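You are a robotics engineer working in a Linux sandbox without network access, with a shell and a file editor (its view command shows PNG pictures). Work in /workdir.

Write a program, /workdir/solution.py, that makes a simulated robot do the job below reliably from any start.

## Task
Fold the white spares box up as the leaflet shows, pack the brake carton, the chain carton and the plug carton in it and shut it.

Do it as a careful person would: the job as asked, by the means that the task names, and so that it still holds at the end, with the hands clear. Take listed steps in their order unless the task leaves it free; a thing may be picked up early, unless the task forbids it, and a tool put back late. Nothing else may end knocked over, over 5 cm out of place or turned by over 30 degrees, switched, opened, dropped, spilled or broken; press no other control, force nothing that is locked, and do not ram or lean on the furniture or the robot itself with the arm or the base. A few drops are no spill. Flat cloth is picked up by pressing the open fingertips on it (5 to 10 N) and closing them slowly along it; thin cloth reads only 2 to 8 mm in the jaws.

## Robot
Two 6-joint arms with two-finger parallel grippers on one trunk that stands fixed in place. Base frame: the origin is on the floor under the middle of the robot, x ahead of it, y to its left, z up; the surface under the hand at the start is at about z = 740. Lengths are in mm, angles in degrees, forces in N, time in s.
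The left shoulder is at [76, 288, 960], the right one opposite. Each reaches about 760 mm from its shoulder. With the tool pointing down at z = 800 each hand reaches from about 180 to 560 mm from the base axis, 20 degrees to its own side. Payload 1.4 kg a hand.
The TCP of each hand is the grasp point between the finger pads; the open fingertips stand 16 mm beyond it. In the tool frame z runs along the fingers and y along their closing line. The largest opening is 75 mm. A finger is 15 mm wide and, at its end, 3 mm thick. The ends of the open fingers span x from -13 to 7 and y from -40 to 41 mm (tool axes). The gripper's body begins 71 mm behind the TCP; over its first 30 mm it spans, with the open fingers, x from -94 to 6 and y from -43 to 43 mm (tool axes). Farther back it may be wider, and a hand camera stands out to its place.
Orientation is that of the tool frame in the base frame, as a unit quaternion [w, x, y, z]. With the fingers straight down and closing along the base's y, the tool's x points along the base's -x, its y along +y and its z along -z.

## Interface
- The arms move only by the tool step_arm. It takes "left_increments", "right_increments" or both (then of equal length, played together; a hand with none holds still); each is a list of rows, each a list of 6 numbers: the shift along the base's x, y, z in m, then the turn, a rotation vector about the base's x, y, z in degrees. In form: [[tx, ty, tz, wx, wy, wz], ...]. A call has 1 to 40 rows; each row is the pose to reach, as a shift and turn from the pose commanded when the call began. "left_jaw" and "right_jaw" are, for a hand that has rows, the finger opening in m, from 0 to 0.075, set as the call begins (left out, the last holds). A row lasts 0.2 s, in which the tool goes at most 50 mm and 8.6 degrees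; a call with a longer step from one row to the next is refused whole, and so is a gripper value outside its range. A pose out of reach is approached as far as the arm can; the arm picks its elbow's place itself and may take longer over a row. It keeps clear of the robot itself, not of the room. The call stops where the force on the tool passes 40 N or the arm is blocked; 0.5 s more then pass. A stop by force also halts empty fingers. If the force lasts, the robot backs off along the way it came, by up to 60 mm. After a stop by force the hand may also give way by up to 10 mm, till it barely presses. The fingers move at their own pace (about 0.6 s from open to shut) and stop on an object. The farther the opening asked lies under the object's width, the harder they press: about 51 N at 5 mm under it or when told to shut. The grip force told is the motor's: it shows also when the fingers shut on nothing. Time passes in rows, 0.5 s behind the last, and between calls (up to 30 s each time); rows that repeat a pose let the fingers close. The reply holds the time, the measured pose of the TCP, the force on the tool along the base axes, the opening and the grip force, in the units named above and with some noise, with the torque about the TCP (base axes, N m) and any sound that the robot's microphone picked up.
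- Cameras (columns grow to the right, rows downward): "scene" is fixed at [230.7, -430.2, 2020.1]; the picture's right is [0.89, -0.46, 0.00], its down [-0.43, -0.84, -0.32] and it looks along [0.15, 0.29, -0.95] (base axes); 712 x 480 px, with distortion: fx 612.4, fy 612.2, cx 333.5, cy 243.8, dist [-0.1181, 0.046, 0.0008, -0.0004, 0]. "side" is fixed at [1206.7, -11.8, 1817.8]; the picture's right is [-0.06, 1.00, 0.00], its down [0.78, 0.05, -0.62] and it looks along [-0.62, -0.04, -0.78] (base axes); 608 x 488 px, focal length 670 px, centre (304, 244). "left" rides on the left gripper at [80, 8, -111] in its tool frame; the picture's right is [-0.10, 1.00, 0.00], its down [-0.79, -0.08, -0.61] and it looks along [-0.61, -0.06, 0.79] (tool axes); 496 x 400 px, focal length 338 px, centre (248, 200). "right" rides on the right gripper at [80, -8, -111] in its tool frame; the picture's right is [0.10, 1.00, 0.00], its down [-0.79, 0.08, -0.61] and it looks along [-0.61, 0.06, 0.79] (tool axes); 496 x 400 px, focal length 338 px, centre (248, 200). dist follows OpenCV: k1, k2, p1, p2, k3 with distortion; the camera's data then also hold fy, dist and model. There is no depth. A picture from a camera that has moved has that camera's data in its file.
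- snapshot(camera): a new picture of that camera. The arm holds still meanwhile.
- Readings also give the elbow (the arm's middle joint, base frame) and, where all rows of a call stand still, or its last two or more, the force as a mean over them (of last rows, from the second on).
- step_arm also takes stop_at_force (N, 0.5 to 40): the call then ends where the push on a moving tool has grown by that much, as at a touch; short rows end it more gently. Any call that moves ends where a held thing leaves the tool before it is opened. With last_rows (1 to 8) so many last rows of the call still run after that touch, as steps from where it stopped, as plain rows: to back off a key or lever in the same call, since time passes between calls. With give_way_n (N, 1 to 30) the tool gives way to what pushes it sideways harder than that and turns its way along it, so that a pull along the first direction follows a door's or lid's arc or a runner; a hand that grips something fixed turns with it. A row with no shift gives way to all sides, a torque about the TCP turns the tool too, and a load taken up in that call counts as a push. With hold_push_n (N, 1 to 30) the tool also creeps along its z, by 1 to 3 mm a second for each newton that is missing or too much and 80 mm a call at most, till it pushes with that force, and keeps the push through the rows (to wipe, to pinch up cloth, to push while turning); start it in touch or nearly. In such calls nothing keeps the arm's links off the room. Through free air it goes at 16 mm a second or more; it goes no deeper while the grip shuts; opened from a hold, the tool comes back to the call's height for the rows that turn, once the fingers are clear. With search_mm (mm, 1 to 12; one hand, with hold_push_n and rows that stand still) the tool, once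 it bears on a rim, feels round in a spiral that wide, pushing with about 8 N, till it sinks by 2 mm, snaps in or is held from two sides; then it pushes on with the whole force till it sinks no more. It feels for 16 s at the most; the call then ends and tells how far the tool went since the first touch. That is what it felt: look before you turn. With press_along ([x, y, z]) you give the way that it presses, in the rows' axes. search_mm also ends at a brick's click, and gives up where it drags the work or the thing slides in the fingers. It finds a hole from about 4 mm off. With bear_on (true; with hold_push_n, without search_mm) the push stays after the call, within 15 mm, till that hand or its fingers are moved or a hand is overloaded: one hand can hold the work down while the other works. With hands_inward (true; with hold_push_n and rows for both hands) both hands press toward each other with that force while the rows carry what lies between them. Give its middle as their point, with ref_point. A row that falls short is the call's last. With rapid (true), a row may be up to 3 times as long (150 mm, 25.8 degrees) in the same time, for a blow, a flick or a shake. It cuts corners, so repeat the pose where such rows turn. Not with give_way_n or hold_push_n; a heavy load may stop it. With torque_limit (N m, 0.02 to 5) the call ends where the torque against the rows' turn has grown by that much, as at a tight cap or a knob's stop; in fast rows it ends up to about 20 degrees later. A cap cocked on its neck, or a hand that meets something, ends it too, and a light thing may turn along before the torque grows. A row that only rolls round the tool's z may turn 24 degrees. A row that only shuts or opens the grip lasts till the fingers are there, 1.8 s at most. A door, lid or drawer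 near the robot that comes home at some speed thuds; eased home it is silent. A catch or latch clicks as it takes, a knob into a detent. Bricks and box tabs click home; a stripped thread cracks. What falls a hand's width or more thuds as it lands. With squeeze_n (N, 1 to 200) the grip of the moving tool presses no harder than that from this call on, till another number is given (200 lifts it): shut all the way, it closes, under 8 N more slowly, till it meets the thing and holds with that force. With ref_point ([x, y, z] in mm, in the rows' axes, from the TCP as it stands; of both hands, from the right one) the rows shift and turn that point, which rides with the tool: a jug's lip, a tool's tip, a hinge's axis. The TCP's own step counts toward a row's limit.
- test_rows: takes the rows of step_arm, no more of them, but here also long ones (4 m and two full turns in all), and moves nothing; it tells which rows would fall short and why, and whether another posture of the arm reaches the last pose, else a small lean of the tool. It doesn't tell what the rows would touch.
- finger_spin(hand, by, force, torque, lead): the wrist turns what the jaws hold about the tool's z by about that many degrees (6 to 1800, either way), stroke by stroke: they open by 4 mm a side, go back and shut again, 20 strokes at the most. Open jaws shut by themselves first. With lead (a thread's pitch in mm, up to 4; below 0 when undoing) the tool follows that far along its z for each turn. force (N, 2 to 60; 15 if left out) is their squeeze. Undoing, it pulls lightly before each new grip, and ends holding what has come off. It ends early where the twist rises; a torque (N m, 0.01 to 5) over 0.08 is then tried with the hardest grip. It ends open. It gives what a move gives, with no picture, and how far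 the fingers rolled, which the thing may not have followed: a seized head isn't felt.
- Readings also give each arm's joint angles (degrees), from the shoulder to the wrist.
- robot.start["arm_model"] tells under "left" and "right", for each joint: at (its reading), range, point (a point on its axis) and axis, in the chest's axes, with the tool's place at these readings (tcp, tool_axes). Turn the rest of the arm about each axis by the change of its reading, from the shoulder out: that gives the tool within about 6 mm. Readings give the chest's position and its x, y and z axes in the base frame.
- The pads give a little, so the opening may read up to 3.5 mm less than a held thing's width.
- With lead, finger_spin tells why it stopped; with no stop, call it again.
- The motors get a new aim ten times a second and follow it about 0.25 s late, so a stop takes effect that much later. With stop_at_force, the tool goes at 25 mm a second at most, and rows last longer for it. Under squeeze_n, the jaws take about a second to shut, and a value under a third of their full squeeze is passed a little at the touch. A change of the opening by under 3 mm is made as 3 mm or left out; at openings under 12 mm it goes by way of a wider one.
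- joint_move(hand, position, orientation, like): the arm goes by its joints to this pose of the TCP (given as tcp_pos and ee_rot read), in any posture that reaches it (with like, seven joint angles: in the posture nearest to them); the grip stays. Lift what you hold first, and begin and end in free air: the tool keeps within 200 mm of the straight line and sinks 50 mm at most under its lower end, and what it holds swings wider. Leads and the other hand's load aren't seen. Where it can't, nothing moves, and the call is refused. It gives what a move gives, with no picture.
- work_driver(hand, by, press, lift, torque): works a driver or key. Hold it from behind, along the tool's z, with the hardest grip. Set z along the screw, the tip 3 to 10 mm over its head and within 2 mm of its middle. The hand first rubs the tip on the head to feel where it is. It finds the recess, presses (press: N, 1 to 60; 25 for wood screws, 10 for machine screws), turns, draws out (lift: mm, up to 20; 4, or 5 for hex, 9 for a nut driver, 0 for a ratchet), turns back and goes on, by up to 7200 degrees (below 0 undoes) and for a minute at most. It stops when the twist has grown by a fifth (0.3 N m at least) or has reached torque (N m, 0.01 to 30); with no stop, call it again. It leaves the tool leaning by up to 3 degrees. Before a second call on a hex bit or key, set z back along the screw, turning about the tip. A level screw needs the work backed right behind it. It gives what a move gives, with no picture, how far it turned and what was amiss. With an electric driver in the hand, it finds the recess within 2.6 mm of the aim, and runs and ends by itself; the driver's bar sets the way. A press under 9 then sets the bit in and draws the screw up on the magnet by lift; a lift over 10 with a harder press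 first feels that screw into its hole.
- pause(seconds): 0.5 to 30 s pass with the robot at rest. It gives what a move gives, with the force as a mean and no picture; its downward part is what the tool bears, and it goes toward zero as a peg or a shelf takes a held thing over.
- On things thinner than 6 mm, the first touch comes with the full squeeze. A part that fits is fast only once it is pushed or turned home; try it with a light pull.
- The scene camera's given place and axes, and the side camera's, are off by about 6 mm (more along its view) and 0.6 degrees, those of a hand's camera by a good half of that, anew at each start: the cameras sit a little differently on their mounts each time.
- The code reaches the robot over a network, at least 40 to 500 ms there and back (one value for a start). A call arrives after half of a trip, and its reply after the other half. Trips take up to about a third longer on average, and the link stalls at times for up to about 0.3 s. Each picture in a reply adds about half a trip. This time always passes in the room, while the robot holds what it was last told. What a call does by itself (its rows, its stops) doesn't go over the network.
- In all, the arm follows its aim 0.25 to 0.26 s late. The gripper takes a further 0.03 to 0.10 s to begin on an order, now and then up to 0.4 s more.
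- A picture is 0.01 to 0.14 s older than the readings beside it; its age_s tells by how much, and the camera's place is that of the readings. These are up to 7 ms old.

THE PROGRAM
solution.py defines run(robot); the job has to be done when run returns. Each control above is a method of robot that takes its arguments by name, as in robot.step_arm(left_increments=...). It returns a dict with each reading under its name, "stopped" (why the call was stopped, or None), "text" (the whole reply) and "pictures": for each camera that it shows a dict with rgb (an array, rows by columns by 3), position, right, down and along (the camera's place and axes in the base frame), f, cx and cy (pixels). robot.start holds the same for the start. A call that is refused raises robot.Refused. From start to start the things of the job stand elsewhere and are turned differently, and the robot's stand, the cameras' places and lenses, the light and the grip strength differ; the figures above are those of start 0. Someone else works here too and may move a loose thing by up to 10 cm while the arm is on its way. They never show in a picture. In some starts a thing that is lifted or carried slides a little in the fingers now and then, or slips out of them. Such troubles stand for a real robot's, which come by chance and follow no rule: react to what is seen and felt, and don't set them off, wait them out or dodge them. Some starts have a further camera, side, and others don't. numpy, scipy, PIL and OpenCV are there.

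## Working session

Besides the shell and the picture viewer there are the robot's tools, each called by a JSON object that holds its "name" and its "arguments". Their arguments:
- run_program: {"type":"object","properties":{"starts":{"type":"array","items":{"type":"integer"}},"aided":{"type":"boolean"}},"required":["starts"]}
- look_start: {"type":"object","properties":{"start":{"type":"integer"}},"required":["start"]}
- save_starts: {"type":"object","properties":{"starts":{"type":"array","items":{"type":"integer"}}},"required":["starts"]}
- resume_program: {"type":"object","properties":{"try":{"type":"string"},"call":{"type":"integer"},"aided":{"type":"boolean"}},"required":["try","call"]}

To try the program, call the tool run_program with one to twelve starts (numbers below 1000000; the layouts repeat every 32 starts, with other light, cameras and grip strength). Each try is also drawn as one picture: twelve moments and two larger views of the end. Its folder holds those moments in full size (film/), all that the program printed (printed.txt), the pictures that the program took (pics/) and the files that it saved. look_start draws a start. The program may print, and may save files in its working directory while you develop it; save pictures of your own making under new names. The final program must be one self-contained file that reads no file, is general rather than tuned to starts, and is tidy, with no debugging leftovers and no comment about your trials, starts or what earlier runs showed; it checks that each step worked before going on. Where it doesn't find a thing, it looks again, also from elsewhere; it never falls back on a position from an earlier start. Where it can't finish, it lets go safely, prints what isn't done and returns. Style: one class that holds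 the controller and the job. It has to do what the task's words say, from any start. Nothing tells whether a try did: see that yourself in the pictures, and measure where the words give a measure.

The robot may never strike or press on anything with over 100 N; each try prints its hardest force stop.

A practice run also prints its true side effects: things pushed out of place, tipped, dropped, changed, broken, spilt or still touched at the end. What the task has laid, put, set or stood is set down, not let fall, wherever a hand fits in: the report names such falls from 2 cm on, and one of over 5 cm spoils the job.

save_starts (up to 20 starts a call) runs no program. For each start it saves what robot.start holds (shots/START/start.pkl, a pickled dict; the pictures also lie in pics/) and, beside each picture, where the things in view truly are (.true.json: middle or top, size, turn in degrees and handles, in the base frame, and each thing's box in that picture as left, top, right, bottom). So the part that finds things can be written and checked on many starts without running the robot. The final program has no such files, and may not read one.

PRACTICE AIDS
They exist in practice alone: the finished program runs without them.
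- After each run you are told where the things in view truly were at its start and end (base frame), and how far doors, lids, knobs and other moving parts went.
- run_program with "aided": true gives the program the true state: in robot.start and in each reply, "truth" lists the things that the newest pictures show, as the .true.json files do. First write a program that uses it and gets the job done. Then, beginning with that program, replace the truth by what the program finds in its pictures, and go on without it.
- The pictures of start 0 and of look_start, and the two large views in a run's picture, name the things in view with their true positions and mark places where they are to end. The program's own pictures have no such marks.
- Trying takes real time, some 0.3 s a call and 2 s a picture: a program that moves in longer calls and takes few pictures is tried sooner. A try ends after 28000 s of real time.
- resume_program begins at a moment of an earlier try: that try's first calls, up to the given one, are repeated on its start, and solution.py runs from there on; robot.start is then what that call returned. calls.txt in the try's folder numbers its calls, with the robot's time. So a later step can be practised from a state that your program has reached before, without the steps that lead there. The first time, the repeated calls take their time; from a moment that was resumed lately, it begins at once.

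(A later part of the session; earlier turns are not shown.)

View /tmp/a.png

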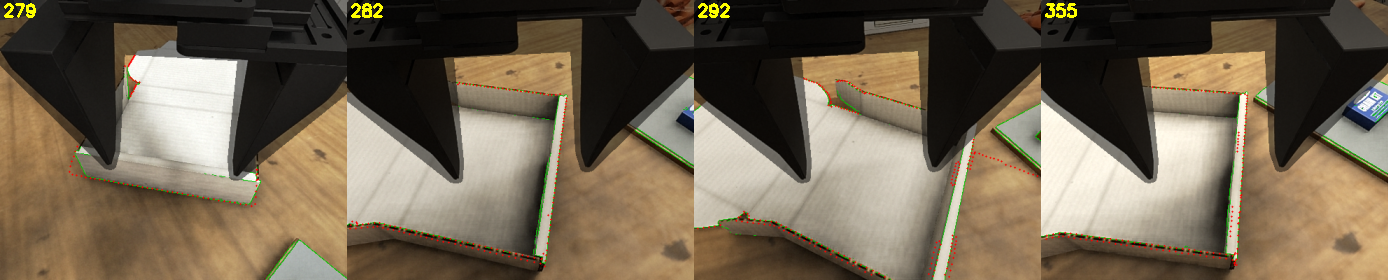

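```bash
cd /workdir && wc -l dev/*.py && cat mk.sh && cat dev/a_geo.py
```

```text
   173 dev/a_geo.py
   190 dev/b_pic.py
   114 dev/b_scene.py
    81 dev/base.py
    72 dev/c_arm.py
   239 dev/d_core.py
    29 dev/e1.py
    18 dev/e2.py
    24 dev/e3.py
    14 dev/e4.py
    15 dev/e5.py
   272 dev/e_job1.py
    88 dev/e_job2.py
    94 dev/e_job3.py
   136 dev/e_job4.py
   151 dev/e_job5.py
    69 dev/e_job6.py
    76 dev/e_job7.py
   354 dev/geo.py
    46 dev/solver.py
     1 dev/x0.py
     2 dev/x1.py
     3 dev/x2.py
    18 dev/x3.py
    66 dev/z_dev.py
  2345 total
#!/bin/bash
# ./mk.sh xN.py [RUN CALL] -> solution.py (dev build, optionally with the state after that call)
cd /workdir/dev; cat a_geo.py b_pic.py b_scene.py c_arm.py d_core.py e_job*.py z_dev.py $1 > ../solution.py
if [ -n "$2" ]; then python3 - "$2" "$3" >> ../solution.py <<'P'
import sys,glob,pickle,base64
d=sorted(glob.glob('/workdir/runs/'+sys.argv[1]+'*'))[-1]
print('RESUME=%r'%base64.b64encode(pickle.load(open(d+'/states.pkl','rb'))[int(sys.argv[2])]))
P
fi
python3 -m py_compile ../solution.py
from contextlib import suppress
from types import SimpleNamespace

import cv2
import numpy as np
from scipy import ndimage
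from scipy.optimize import least_squares
from scipy.spatial import cKDTree
from scipy.spatial.transform import Rotation

TABLE = 740.0
CARD = 3.0
EX, EY, EZ = np.eye(3)


# ---------------------------------------------------------------- geometry

def vec(*values):
    return np.array(values, float)


def unit(v):
    return v / np.linalg.norm(v, axis=-1, keepdims=True)


def turn(axis, degrees):
    x, y, z = unit(np.asarray(axis, float))
    cross, angle = np.array([[0, -z, y], [z, 0, -x], [-y, x, 0]]), np.radians(degrees)
    return np.eye(3) + np.sin(angle) * cross + (1 - np.cos(angle)) * cross @ cross


def rotvec(matrix):
    return Rotation.from_matrix(matrix).as_rotvec(degrees=True)


def matrix(degrees):
    return Rotation.from_rotvec(np.array(degrees, float), degrees=True).as_matrix()


def from_quaternion(q):
    return Rotation.from_quat([*q[1:], q[0]]).as_matrix()


def polar(degrees):
    return vec(np.cos(np.radians(degrees)), np.sin(np.radians(degrees)), 0)


def bearing(v):
    return np.degrees(np.arctan2(v[1], v[0]))


def wrap(degrees):
    return (degrees + 180) % 360 - 180


def tool(heading=0.0, pitch=0.0, roll=0.0):
    """Tool axes. The hand's front faces the heading; the fingers point down, by pitch to the front, by roll to its left."""
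    return turn(EZ, heading) @ turn(EY, -pitch) @ turn(EX, roll) @ np.diag([-1.0, 1.0, -1.0])


# ---------------------------------------------------------------- the blank
# Box frame: origin under the middle of the floor, x to the right, y to the lid, z up.

def mirrored(points):
    return [(-x, y) for x, y in points]


def symmetric(points):
    return points + mirrored(points)[::-1]


def blank_panels():
    """name: (parent, a point of the crease, direction from the crease into the panel, convex outline)."""
    panels = {
        'floor': (None, (0, 0), (0, 1), symmetric([(96.5, -76.5), (96.5, 76.5)])),
        'front': ('floor', (0, -76.5), (0, -1), symmetric([(96.5, -124.5), (96.5, -76.5)])),
        'top': ('front', (0, -124.5), (0, -1), symmetric([(93.5, -130.8), (93.5, -124.5)])),
        'inner': ('top', (0, -130.8), (0, -1), symmetric([(91, -178), (93.5, -130.8)])),
        'back': ('floor', (0, 76.5), (0, 1), symmetric([(96.5, 76.5), (96.5, 124.8)])),
        'lid': ('back', (0, 124.8), (0, 1), symmetric([(92.7, 124.8), (92.7, 268)])),
        'flap': ('lid', (0, 268), (0, 1), symmetric([(86, 268), (76, 308)])),
    }
    for side, sign in (('left', -1), ('right', 1)):
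        flip = mirrored if sign < 0 else list
        panels[side + ' side'] = ('floor', (sign * 96.5, 0), (sign, 0),
                                  flip([(96.5, -73.5), (144.5, -73.5), (144.5, 73.5), (96.5, 73.5)]))
        panels[side + ' front ear'] = (side + ' side', (0, -73.5), (0, -1),
                                       flip([(100, -73.5), (100, -133.5), (133, -133.5), (143, -113), (143, -73.5)]))
        panels[side + ' back ear'] = (side + ' side', (0, 73.5), (0, 1),
                                      flip([(100, 73.5), (143, 73.5), (143, 109), (133, 128.5), (100, 128.5)]))
        panels[side + ' wing'] = ('lid', (sign * 92.7, 0), (sign, 0),
                                  flip([(92.7, 130.5), (100, 132.5), (109, 139), (116, 147), (125, 161), (132.5, 176),
                                        (132.5, 245), (92.7, 261)]))
    return panels


PANELS = blank_panels()
CREASES = [name for name in PANELS if name != 'floor']


def anticlockwise(points):
    points = np.array(points, float)
    return points if cv2.contourArea(points.astype(np.float32), True) > 0 else points[::-1]


OUTLINES = {name: anticlockwise(panel[3]) for name, panel in PANELS.items()}


def within(outline, xy, margin=0.0):
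    """Which of the flat points lie within a convex anticlockwise outline."""
    along = unit(np.roll(outline, -1, 0) - outline)
    outward = np.stack([along[:, 1], -along[:, 0]], 1)
    return (xy @ outward.T - (outline * outward).sum(1) < margin).all(-1)


def rim_samples(step=5.0):
    """Points on the rims of all panels: panel, flat place, outward direction, whether the rim is a cut, whether a slot's."""
    rims = [(name, outline, 1) for name, outline in OUTLINES.items()]
    for sign in (-1, 1):
        slot = [(sign * 35, -72.7), (sign * 71.5, -72.7), (sign * 71.5, -68.3), (sign * 35, -68.3)]
        rims.append(('floor', anticlockwise(slot), -1))
    rows = []
    for name, outline, facing in rims:
        for a, b in zip(outline, np.roll(outline, -1, 0)):
            count = max(1, round(np.linalg.norm(b - a) / step))
            along = unit(b - a)
            outward = facing * vec(along[1], -along[0])
            for share in (np.arange(count) + 0.5) / count:
                point = a + share * (b - a)
                cut = facing < 0 or not any(within(o, point + outward) for o in OUTLINES.values())
                if name == 'inner' and outward[1] < -0.9 and 36 < abs(point[0]) < 70:
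                    point = point + CARD * outward
                rows.append((list(PANELS).index(name), *point, *outward, cut, facing < 0))
    rows = np.array(rows, float)
    flat = np.zeros((len(rows), 1))
    return rows[:, 0].astype(int), np.hstack([rows[:, 1:3], flat]), np.hstack([rows[:, 3:5], flat]), rows[:, 5] > 0, rows[:, 6] > 0


RIM_PANEL, RIM_POINT, RIM_OUT, RIM_CUT, RIM_SLOT = rim_samples()


def panel_frames(angles):
    """For each panel the rotation and shift that take its flat mid-plane into the box frame."""
    frames = {}
    for name, (parent, point, inward, _) in PANELS.items():
        if parent is None:
            frames[name] = np.eye(3), vec(0, 0, CARD / 2)
            continue
        rot, shift = frames[parent]
        fold, point = turn(np.cross(vec(*inward, 0), EZ), angles[name]), vec(*point, 0)
        frames[name] = rot @ fold, shift + rot @ (point - fold @ point)
    return frames


def card_points(angles):
    """Points all over the card (box frame)."""
    grid = np.mgrid[-140:141:20, -170:301:20, 0:1].reshape(3, -1).T
    return np.vstack([np.vstack([RIM_POINT[RIM_PANEL == i][::2], grid[within(OUTLINES[name], grid[:, :2])]]) @ rot.T + shift
                      for i, (name, (rot, shift)) in enumerate(panel_frames(angles).items())])


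def card_depth(frames, eye, rays):
    """Per panel, at how many ray lengths from the eye each ray meets it (infinite where it does not)."""
    depths = []
    for name, (rot, shift) in frames.items():
        origin, along = (eye - shift) @ rot, rays @ rot
        origin[2] -= np.sign(origin[2]) * CARD / 2
        reach = -origin[2] / np.where(np.abs(along[:, 2]) < 1e-9, 1e-9, along[:, 2])
        hit = within(OUTLINES[name], origin[:2] + reach[:, None] * along[:, :2], 0.3) & (reach > 0)
        depths.append(np.where(hit, reach, np.inf))
    return np.array(depths)
```

```bash
cd /workdir && cat dev/b_pic.py
```

```text
# ---------------------------------------------------------------- pictures

def view_of(picture):
    axes = np.array([picture['right'], picture['down'], picture['along']], float).T
    rgb = np.asarray(picture['rgb'], np.float32)
    dist = picture.get('dist')
    return SimpleNamespace(rgb=rgb, eye=vec(*picture['position']), axes=Rotation.from_matrix(axes).as_matrix(),
                           focal=vec(picture['f'], picture.get('fy', picture['f'])), centre=vec(picture['cx'], picture['cy']),
                           dist=np.zeros(5) if dist is None else vec(*dist), blind=np.zeros(rgb.shape[:2], np.uint8))


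def project(view, points):
    local = (points - view.eye) @ view.axes
    depth = np.maximum(local[..., 2], 1.0)
    x, y = local[..., 0] / depth, local[..., 1] / depth
    k1, k2, p1, p2, k3 = view.dist
    r2 = np.minimum(x * x + y * y, 1.5)
    gain = 1 + r2 * (k1 + r2 * (k2 + r2 * k3))
    x, y = x * gain + 2 * p1 * x * y + p2 * (r2 + 2 * x * x), y * gain + p1 * (r2 + 2 * y * y) + 2 * p2 * x * y
    return np.stack([x, y], -1) * view.focal + view.centre


def sees(view, pixels, border=4):
    height, width = view.blind.shape
    u, v = np.round(pixels).astype(int).T
    inside = (u >= border) & (u < width - border) & (v >= border) & (v < height - border)
    return inside & (view.blind[np.clip(v, 0, height - 1), np.clip(u, 0, width - 1)] == 0)


def hide(view, points, margin):
    """Leave out the part of the picture that a convex body covers."""
    hull = cv2.convexHull(np.round(np.clip(project(view, points), -3000, 3000)).astype(np.int32))
    cv2.fillPoly(view.blind, [hull], 1)
    cv2.polylines(view.blind, [hull], True, 1, 2 * margin)


def balanced(view):
    """The picture scaled so that the white card is about 1 in each colour."""
    smooth = cv2.GaussianBlur(view.rgb, (0, 0), 1.5).reshape(-1, 3)
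    blue = smooth[:, 2]
    return view.rgb / np.median(smooth[blue >= 0.9 * np.percentile(blue, 98)], 0)


def sample(image, pixels):
    return ndimage.map_coordinates(image, pixels.T[::-1], order=1, mode='nearest')


def card_edges(view):
    """Pixels where white card borders on brown (the table or a cut edge), and the directions out of the card."""
    colour = cv2.GaussianBlur(balanced(view), (0, 0), 0.8)
    level = np.sqrt(colour[..., 2])
    gx, gy = (cv2.Sobel(level, cv2.CV_32F, *order, scale=1 / 8) for order in ((1, 0), (0, 1)))
    strength = np.hypot(gx, gy)
    v, u = np.nonzero((strength > 0.018) & (view.blind == 0))
    place, here = np.stack([u, v], 1).astype(float), strength[v, u]
    out = -np.stack([gx[v, u], gy[v, u]], 1) / here[:, None]
    before, after = sample(strength, place - out), sample(strength, place + out)
    brown = (colour[..., 0] - colour[..., 2]) / (colour[..., 0] + colour[..., 2] + 0.04)
    inner = sample(brown, place - 3.5 * out)
    outer = np.maximum(sample(brown, place + 1.5 * out), sample(brown, place + 3 * out))
    keep = (here >= before) & (here > after) & (inner < 0.16) & (outer > inner + 0.06)
    keep &= sample(colour[..., 2], place - 3 * out) > 0.3
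    shift = 0.5 * (before - after) / np.minimum(before - 2 * here + after, -1e-6)
    return (place + np.clip(shift, -0.5, 0.5)[:, None] * out)[keep], out[keep].astype(float)


def rims(blank, chosen, face):
    """Rim points on the upper (1) or lower (-1) face of the card, in the box frame, with their outward and face directions."""
    rots, shifts = (np.array(part)[RIM_PANEL[chosen]] for part in zip(*panel_frames(blank.angles).values()))
    normal = face[:, None] * rots[:, :, 2]
    points = np.einsum('nij,nj->ni', rots, RIM_POINT[chosen]) + shifts + CARD / 2 * normal
    return points, np.einsum('nij,nj->ni', rots, RIM_OUT[chosen]), normal


def blank_pixels(view, blank, points):
    return project(view, blank.origin + points @ blank.rot.T)


def visible_rims(view, blank):
    """The rim points where white should border on brown, their faces, their pixels and the way to the brown in the picture."""
    chosen, face = np.tile(np.arange(len(RIM_POINT)), 2), np.repeat([1, -1], len(RIM_POINT))
    points, out, normal = rims(blank, chosen, face)
    frames, eye = panel_frames(blank.angles), (view.eye - blank.origin) @ blank.rot
    pixels, rays = blank_pixels(view, blank, points), points - eye
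    distance = np.linalg.norm(rays, axis=1)
    faced = -(rays * normal).sum(1) > 0.15 * distance
    cut_shows = RIM_CUT[chosen] & (-(rays * out).sum(1) * CARD * view.focal[0] > 2.2 * distance ** 2)
    keep = np.flatnonzero(sees(view, pixels) & (faced | cut_shows))
    clear = card_depth(frames, eye, rays[keep]).min(0) > 1 - 2.5 / distance[keep]
    past = rays + np.where(faced[:, None], 4 * out - CARD * normal, 2 * normal)
    on_card = np.isfinite(card_depth(frames, eye, past[keep]).min(0)) & ~RIM_SLOT[chosen[keep]]
    keep = keep[clear & np.where(faced[keep], cut_shows[keep] | ~on_card, on_card)]
    brownward = np.where(faced[:, None], out, -normal)[keep]
    along = blank_pixels(view, blank, (points + np.cross(normal, out))[keep]) - pixels[keep]
    across = unit(np.stack([along[:, 1], -along[:, 0]], 1) + 1e-9)
    across *= np.sign((across * (blank_pixels(view, blank, points[keep] + brownward) - pixels[keep])).sum(1))[:, None]
    return chosen[keep], face[keep], pixels[keep], across


def fit_blank(view, blank, pivot, spread, loose, guesses=({},)):
    """Fit the blank's rims to the edges in a view; None where too little of it shows.

    spread is the doubt of its pose (three turns about the pivot, three shifts), loose that of single creases;
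    a guess names creases that start from another angle."""
    edges, normals = card_edges(view)
    spread = vec(*spread, *loose.values())

    def changed(change):
        tilt = matrix(change[:3])
        angles = {**blank.angles, **{name: blank.angles[name] + c for name, c in zip(loose, change[6:])}}
        return SimpleNamespace(rot=tilt @ blank.rot, origin=pivot + tilt @ (blank.origin - pivot) + change[3:6], angles=angles)

    def refine(guess, widest):
        change = guess
        for scale in [scale for scale in (40, 28, 20, 14, 10, 7, 5, 3.5, 2.5, 1.8, 1.3, 1.3) if scale <= widest]:
            chosen, face, pixels, across = visible_rims(view, changed(change))
            if len(chosen) < 12:
                return None
            weight = 2.0 * max(scale, 2.0)
            distance, index = cKDTree(np.hstack([edges, weight * normals])).query(np.hstack([pixels, weight * across]))
            miss = ((edges[index] - pixels) * across).sum(1)
            trust = np.clip(1 - (distance / (2.5 * scale)) ** 2, 0, None) ** 2 / (2 * scale) ** 2
            nudged = [changed(c) for c in change + 0.01 * np.eye(len(change))]
            slopes = np.stack([((blank_pixels(view, b, rims(b, chosen, face)[0]) - pixels) * across).sum(1) / 0.01
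                               for b in nudged], 1)
            covariance = np.linalg.inv(slopes.T @ (slopes * trust[:, None]) + np.diag(spread ** -2))
            change = change + covariance @ (slopes.T @ (trust * miss) - (change - guess) / spread ** 2)
        hit = distance < 2.5
        support = {name: int(hit[RIM_PANEL[chosen] == i].sum()) for i, name in enumerate(PANELS)}
        return SimpleNamespace(blank=changed(change), covariance=covariance, found=hit.sum(), share=hit.mean(), support=support,
                               score=hit.sum() - 0.4 * (~hit).sum())

    if len(edges) < 20:
        return None
    best = None
    for widest in (10, 20, 40):
        for guess in guesses:
            fit = refine(vec(*np.zeros(6), *(guess.get(name, blank.angles[name]) - blank.angles[name] for name in loose)), widest)
            if fit and (best is None or fit.score > best.score):
                best = fit
        if best and best.share > 0.8:
            break
    return best


def finger_body(width, sign):
    """Corners of one finger in tool axes."""
    half = width / 2
    corners = [(6, half, 16), (-6, half, 16), (6, half + 3, 16), (-6, half + 3, 16), (6, half + 12, -15),
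               (6, half, -70), (6, half + 30, -62), (-88, half, -62), (-88, half + 30, -62)]
    return np.array(corners) * vec(1, sign, 1)


PALM = np.array([(x, y, z) for x in (9, -94) for y in (-80, 80) for z in (-66, -85)], float)


def fingertip_pixel(view, expected):
    """The end of the dark finger that reaches up into the picture near the expected pixel, or None."""
    u, v = np.round(expected).astype(int)
    window = cv2.GaussianBlur(view.rgb[v - 35:v + 45, u - 45:u + 45].max(2), (0, 0), 0.7)
    finger, ground = np.percentile(window[-12:], 10), np.percentile(window[:20], 30)
    if ground < 1.6 * finger:
        return None
    _, labels = cv2.connectedComponents((window < finger + 0.35 * (ground - finger)).astype(np.uint8))
    counts = np.bincount(labels[-1], minlength=2)
    counts[0] = 0
    rows, columns = np.nonzero(labels == counts.argmax())
    end = rows <= rows.min() + 2
    if not counts.any() or rows.min() < 5 or np.ptp(columns[end]) > 12 or (rows <= rows.min() + 12).sum() > 260:
        return None
    return vec(u - 45 + columns[end].mean(), v - 35 + rows.min() - 0.5)


def mount_offset(view, position, rot, width):
    """How far the hand's camera sits from its given place (tool axes), judged by the open fingertips; None if unseen."""
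    tips = position + np.array([(6, sign * (width / 2 + 1.9), 16) for sign in (-1, 1)]) @ rot.T
    seen = [fingertip_pixel(view, pixel) for pixel in project(view, tips)]
    if any(pixel is None for pixel in seen):
        return None
    offset = np.zeros(3)
    for _ in range(4):
        now = project(view, tips - rot @ offset)
        slopes = np.stack([(project(view, tips - rot @ (offset + step)) - now).ravel() for step in np.eye(3)], 1)
        offset += np.linalg.lstsq(slopes, (seen - now).ravel(), rcond=None)[0]
    return offset if np.abs(seen - now).max() < 2 and np.linalg.norm(offset) < 20 else None


WRIST = np.array([(x, y, z) for x in (105, -94) for y in (-55, 55) for z in (-85, -260)], float)
```

```bash
cd /workdir && cat dev/d_core.py
```

```text
# ---------------------------------------------------------------- the job

HANDS = ('left', 'right')
OTHER = {'left': 'right', 'right': 'left'}
ERRORS = {'left': slice(0, 14), 'right': slice(14, 28)}
PLACE = slice(28, 31)
PARKED = {'left': (vec(280, 480, 1000), tool(40)), 'right': (vec(280, -450, 1000), tool(-30))}
SIDES = ('left side', 'right side')
SHUT_FINGERS = np.array([(x, sign * y, z) for x, y, z in ((6, 3, 0), (-6, 3, 0), (6, 9, -21), (-24, 6, -21)) for sign in (-1, 1)], float)
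SLOTS = {'brake carton': -48, 'chain carton': 12, 'plug carton': 60}
SPRUNG = ({}, {'front': 55, 'top': 50, 'inner': 50}, {'front': 55, 'top': 45, 'inner': 10})
HANDOVER = (400, 170, -20)
WALL = 48.0
SQUARE = 4.0
NEAR, FAR = 235.0, 672.0
OPEN = 75.0
DOWN = [0, 0, -1]


class Setback(Exception):
    """A step did not work out."""


class BoxFolder:
    def __init__(self, robot):
        self.robot, self.reply = robot, robot.start
        self.arms = {hand: arm_of(robot.start, hand) for hand in HANDS}
        self.state = np.zeros(31)
        self.covariance = np.diag(np.r_[ERROR_SPREAD, ERROR_SPREAD, 15, 15, 3] ** 2)
        self.angles = dict.fromkeys(CREASES, 0.0)
        self.doubts = dict.fromkeys(CREASES, 0.0)
        self.mounts = {hand: [] for hand in HANDS}
        self.strain, self.packed = {}, {}
        self.board, self.grip, self.laden = None, None, False
        self.scene_shift = np.zeros(3)
        self.aims = {hand: self.pose(hand) for hand in HANDS}

    # ------------------------------------------------------------ readings

    def call(self, control, **arguments):
        reply = getattr(self.robot, control)(**arguments)
        self.reply = {**self.reply, **reply}
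        return reply

    def read_pose(self, hand):
        return vec(*self.reply[hand + '_tcp_pos']), from_quaternion(self.reply[hand + '_ee_rot'])

    def joints(self, hand):
        return vec(*self.reply[hand + '_joint angles'])[JOINTS]

    def pose(self, hand, state=None):
        """Where the hand truly is, as far as its errors are known."""
        place, rot = self.read_pose(hand)
        shift, tilt = hand_error(self.arms[hand], self.joints(hand), (self.state if state is None else state)[ERRORS[hand]])
        return place + shift, tilt @ rot

    def as_read(self, hand, pose):
        """What the hand reads when it truly is at a pose."""
        arm, errors = self.arms[hand], self.state[ERRORS[hand]]
        shift, tilt = hand_error(arm, inverse(arm, pose)[0] - errors[:6], errors)
        return pose[0] - shift, tilt.T @ pose[1]

    def leeway(self, hand, pose):
        return inverse(self.arms[hand], self.as_read(hand, pose))[1]

    def reaches(self, hand, pose, margin=3.0):
        return self.leeway(hand, pose) > margin

    def width(self, hand):
        return self.reply[hand + '_width']

    def force(self, hand):
        return vec(*self.reply[hand + '_contact_force'])

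    # ------------------------------------------------------------ the box

    def blank(self, state=None):
        x, y, yaw = (self.state if state is None else state)[PLACE]
        return SimpleNamespace(rot=turn(EZ, yaw), origin=vec(x, y, TABLE), angles=dict(self.angles))

    def world(self, point):
        blank = self.blank()
        return blank.origin + blank.rot @ vec(*point)

    def at(self, point, axes, finger=0.0):
        """The pose that puts a fingertip (finger: its place along the tool's y) at a point; all in the box frame."""
        return self.world(point - axes @ vec(0, finger, TIP)), self.blank().rot @ axes

    def tip(self, hand, finger=0.0):
        """Where a fingertip is, in the box frame."""
        blank, (place, rot) = self.blank(), self.pose(hand)
        return (place + rot @ vec(0, finger, TIP) - blank.origin) @ blank.rot

    def disturbed(self, shift=4.0, angle=2.0):
        self.covariance[PLACE, PLACE] += np.diag(vec(shift, shift, angle) ** 2)

    def expect(self, doubt, angles):
        self.angles.update(angles)
        self.doubts.update(dict.fromkeys(angles, doubt))

    # ------------------------------------------------------------ moving

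    def move(self, hand, *poses, speed=40.0, spin=8.0, rest=0, jaw=None, **options):
        """Lead a hand through true poses (speed and spin per row); tells whether it was stopped."""
        keys = [self.as_read(hand, pose) for pose in (self.aims[hand], *poses)]
        rows = []
        for (place, rot), (next_place, next_rot) in zip(keys, keys[1:]):
            swing = rotvec(next_rot @ rot.T)
            count = int(np.ceil(max(np.linalg.norm(next_place - place) / speed, np.linalg.norm(swing) / spin, 0.01)))
            rows += [(place + share * (next_place - place), matrix(share * swing) @ rot) for share in np.arange(1, count + 1) / count]
        rows += [keys[-1]] * rest
        if jaw is not None:
            options[hand + '_jaw'] = float(np.clip(jaw, 0, OPEN)) / 1000
        place, rot = keys[0]
        for first in range(0, len(rows), 40):
            part = rows[first:first + 40]
            options[hand + '_increments'] = [[*map(float, (p - place) / 1000), *map(float, rotvec(r @ rot.T))] for p, r in part]
            reply = self.call('step_arm', **options)
            if reply['stopped'] or 'out of reach' in reply['text']:
                self.aims[hand] = self.pose(hand)
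                if any(words in (reply['stopped'] or '') for words in ('its limit', 'blocked')):
                    self.strain.pop(hand, None)
                    raise Setback(f'the {hand} arm met something')
                return True
            place, rot = part[-1]
        if 'hold_push_n' in options:
            self.aims[hand] = self.pose(hand)
        elif poses:
            self.aims[hand] = poses[-1]
        return False

    def allowed(self, hand, poses):
        """Whether the robot would lead a hand through these poses."""
        (place, rot), *keys = (self.as_read(hand, pose) for pose in (self.aims[hand], *poses))
        rows = [[*map(float, (p - place) / 1000), *map(float, rotvec(r @ rot.T))] for p, r in keys]
        return 'short' not in self.call('test_rows', **{hand + '_increments': rows})['text']

    def settle(self, hand, pose, within=1.0, tries=3):
        """Bring a free hand to a pose by its readings; tells how far off it stays."""
        for attempt in range(tries + 1):
            now = self.pose(hand)
            miss = max(np.linalg.norm(pose[0] - now[0]), np.linalg.norm(rotvec(pose[1] @ now[1].T)))
            if miss < within or attempt == tries:
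                break
            self.aims[hand] = now
            if self.move(hand, pose):
                return miss
        self.aims[hand] = pose
        return miss

    def steer(self, hand, poses, jaws=None, most=12.0):
        """Lead a hand through poses one by one, and make up at each for what it trails (by most at the most)."""
        ahead = np.zeros(3)
        for pose, jaw in zip(poses, jaws or [None] * len(poses)):
            place, rot = self.aims[hand]
            wanted = ahead + 0.8 * (place - self.pose(hand)[0])
            wanted *= most / max(most, np.linalg.norm(wanted))
            self.aims[hand], ahead = (place - wanted + ahead, rot), wanted
            if self.move(hand, pose, speed=6, spin=4, jaw=jaw):
                ahead = np.zeros(3)
                if self.move(hand, pose, speed=6, spin=4, jaw=jaw):
                    return True
            self.log('steer', hand, finger=self.width(hand) / 2 * (-1 if self.width(hand) > 72 else 1))
        self.aims[hand] = self.aims[hand][0] + ahead, self.aims[hand][1]
        return False

    # ------------------------------------------------------------ looking

    def scene_view(self):
        view = view_of(self.call('snapshot', camera='scene')['pictures']['scene'])
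        view.eye = view.eye + self.scene_shift
        return view

    def hand_view(self, hand):
        """A new picture of a hand's camera, put where the camera truly is."""
        view = view_of(self.call('snapshot', camera=hand)['pictures'][hand])
        read_place, read_rot = self.read_pose(hand)
        width = self.width(hand)
        if width > 40 and len(self.mounts[hand]) < 9:
            offset = mount_offset(view, read_place, read_rot, width)
            self.mounts[hand] += [] if offset is None else [offset]
        place, rot = self.pose(hand)
        mount = np.median(self.mounts[hand], 0) if self.mounts[hand] else np.zeros(3)
        view.eye = place + rot @ ((view.eye - read_place) @ read_rot + mount)
        view.axes = rot @ read_rot.T @ view.axes
        for owner in HANDS:
            place, rot = self.pose(owner)
            bodies = [finger_body(self.width(owner), sign) for sign in (-1, 1)] + [PALM] + ([] if owner == hand else [WRIST])
            for body in bodies:
                points = place + body @ rot.T
                if owner == hand or ((points - view.eye) @ view.axes[:, 2]).min() > 20:
                    hide(view, points, 6)
        return view

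    def look(self, hand, guesses=({},)):
        """Fit the box in a hand's picture, and learn from it the box's place, its creases and the hand's errors."""
        view = self.hand_view(hand)
        place, rot = self.pose(hand)
        self.covariance[ERRORS[hand], ERRORS[hand]] += np.diag(np.r_[np.zeros(3), np.full(3, 0.1), np.zeros(5), np.full(3, 0.3)] ** 2)
        used = np.r_[ERRORS[hand], PLACE]

        def misfit(state, seen):
            blank, (hand_place, hand_rot) = self.blank(state), self.pose(hand, state)
            in_box = blank.origin + blank.rot @ seen.rot.T @ (place - seen.origin)
            return np.r_[rotvec(hand_rot @ rot.T @ seen.rot @ blank.rot.T), hand_place - in_box]

        def slopes(state, seen):
            result, now = np.zeros((6, len(state))), misfit(state, seen)
            for i in used:
                result[:, i] = (misfit(state + 0.01 * np.eye(len(state))[i], seen) - now) / 0.01
            return result

        slope = slopes(self.state, self.blank())
        spread = 1.5 * np.sqrt(np.diag(slope @ self.covariance @ slope.T)) + vec(1, 1, 1, 2, 2, 2)
        loose = {name: doubt for name, doubt in self.doubts.items() if doubt > 0}
        fit = fit_blank(view, self.blank(), place, spread, loose, guesses)
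        self.report(hand, view, fit)
        if fit is None or fit.found < 25 or fit.share < 0.6:
            return None
        noise = fit.covariance[:6, :6] + np.diag(vec(0.15, 0.15, 0.15, 0.4, 0.4, 0.4) ** 2)
        state, miss = self.state, misfit(self.state, fit.blank)
        surprise = miss @ np.linalg.solve(slope @ self.covariance @ slope.T + noise, miss)
        if surprise > 15:
            self.disturbed(0.5 * np.linalg.norm(miss[3:5]), 0.5 * abs(miss[2]))
            noise = noise * max(1.0, miss @ np.linalg.solve(slope @ self.covariance @ slope.T + noise, miss) / 10)
        for _ in range(2):
            gain = self.covariance @ slope.T @ np.linalg.inv(slope @ self.covariance @ slope.T + noise)
            state = self.state - gain @ (misfit(state, fit.blank) + slope @ (self.state - state))
            last, slope = slope, slopes(state, fit.blank)
        aims = {owner: self.as_read(owner, self.aims[owner]) for owner in HANDS}
        self.state, self.covariance = state, self.covariance - gain @ last @ self.covariance
        for owner, (aim_place, aim_rot) in aims.items():
            shift, tilt = hand_error(self.arms[owner], self.joints(owner), state[ERRORS[owner]])
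            self.aims[owner] = aim_place + shift, tilt @ aim_rot
        for name, variance in zip(loose, np.diag(fit.covariance)[6:]):
            if fit.support[name] >= 4:
                self.angles[name], self.doubts[name] = fit.blank.angles[name], max(np.sqrt(variance), 3.0)
        return fit
```

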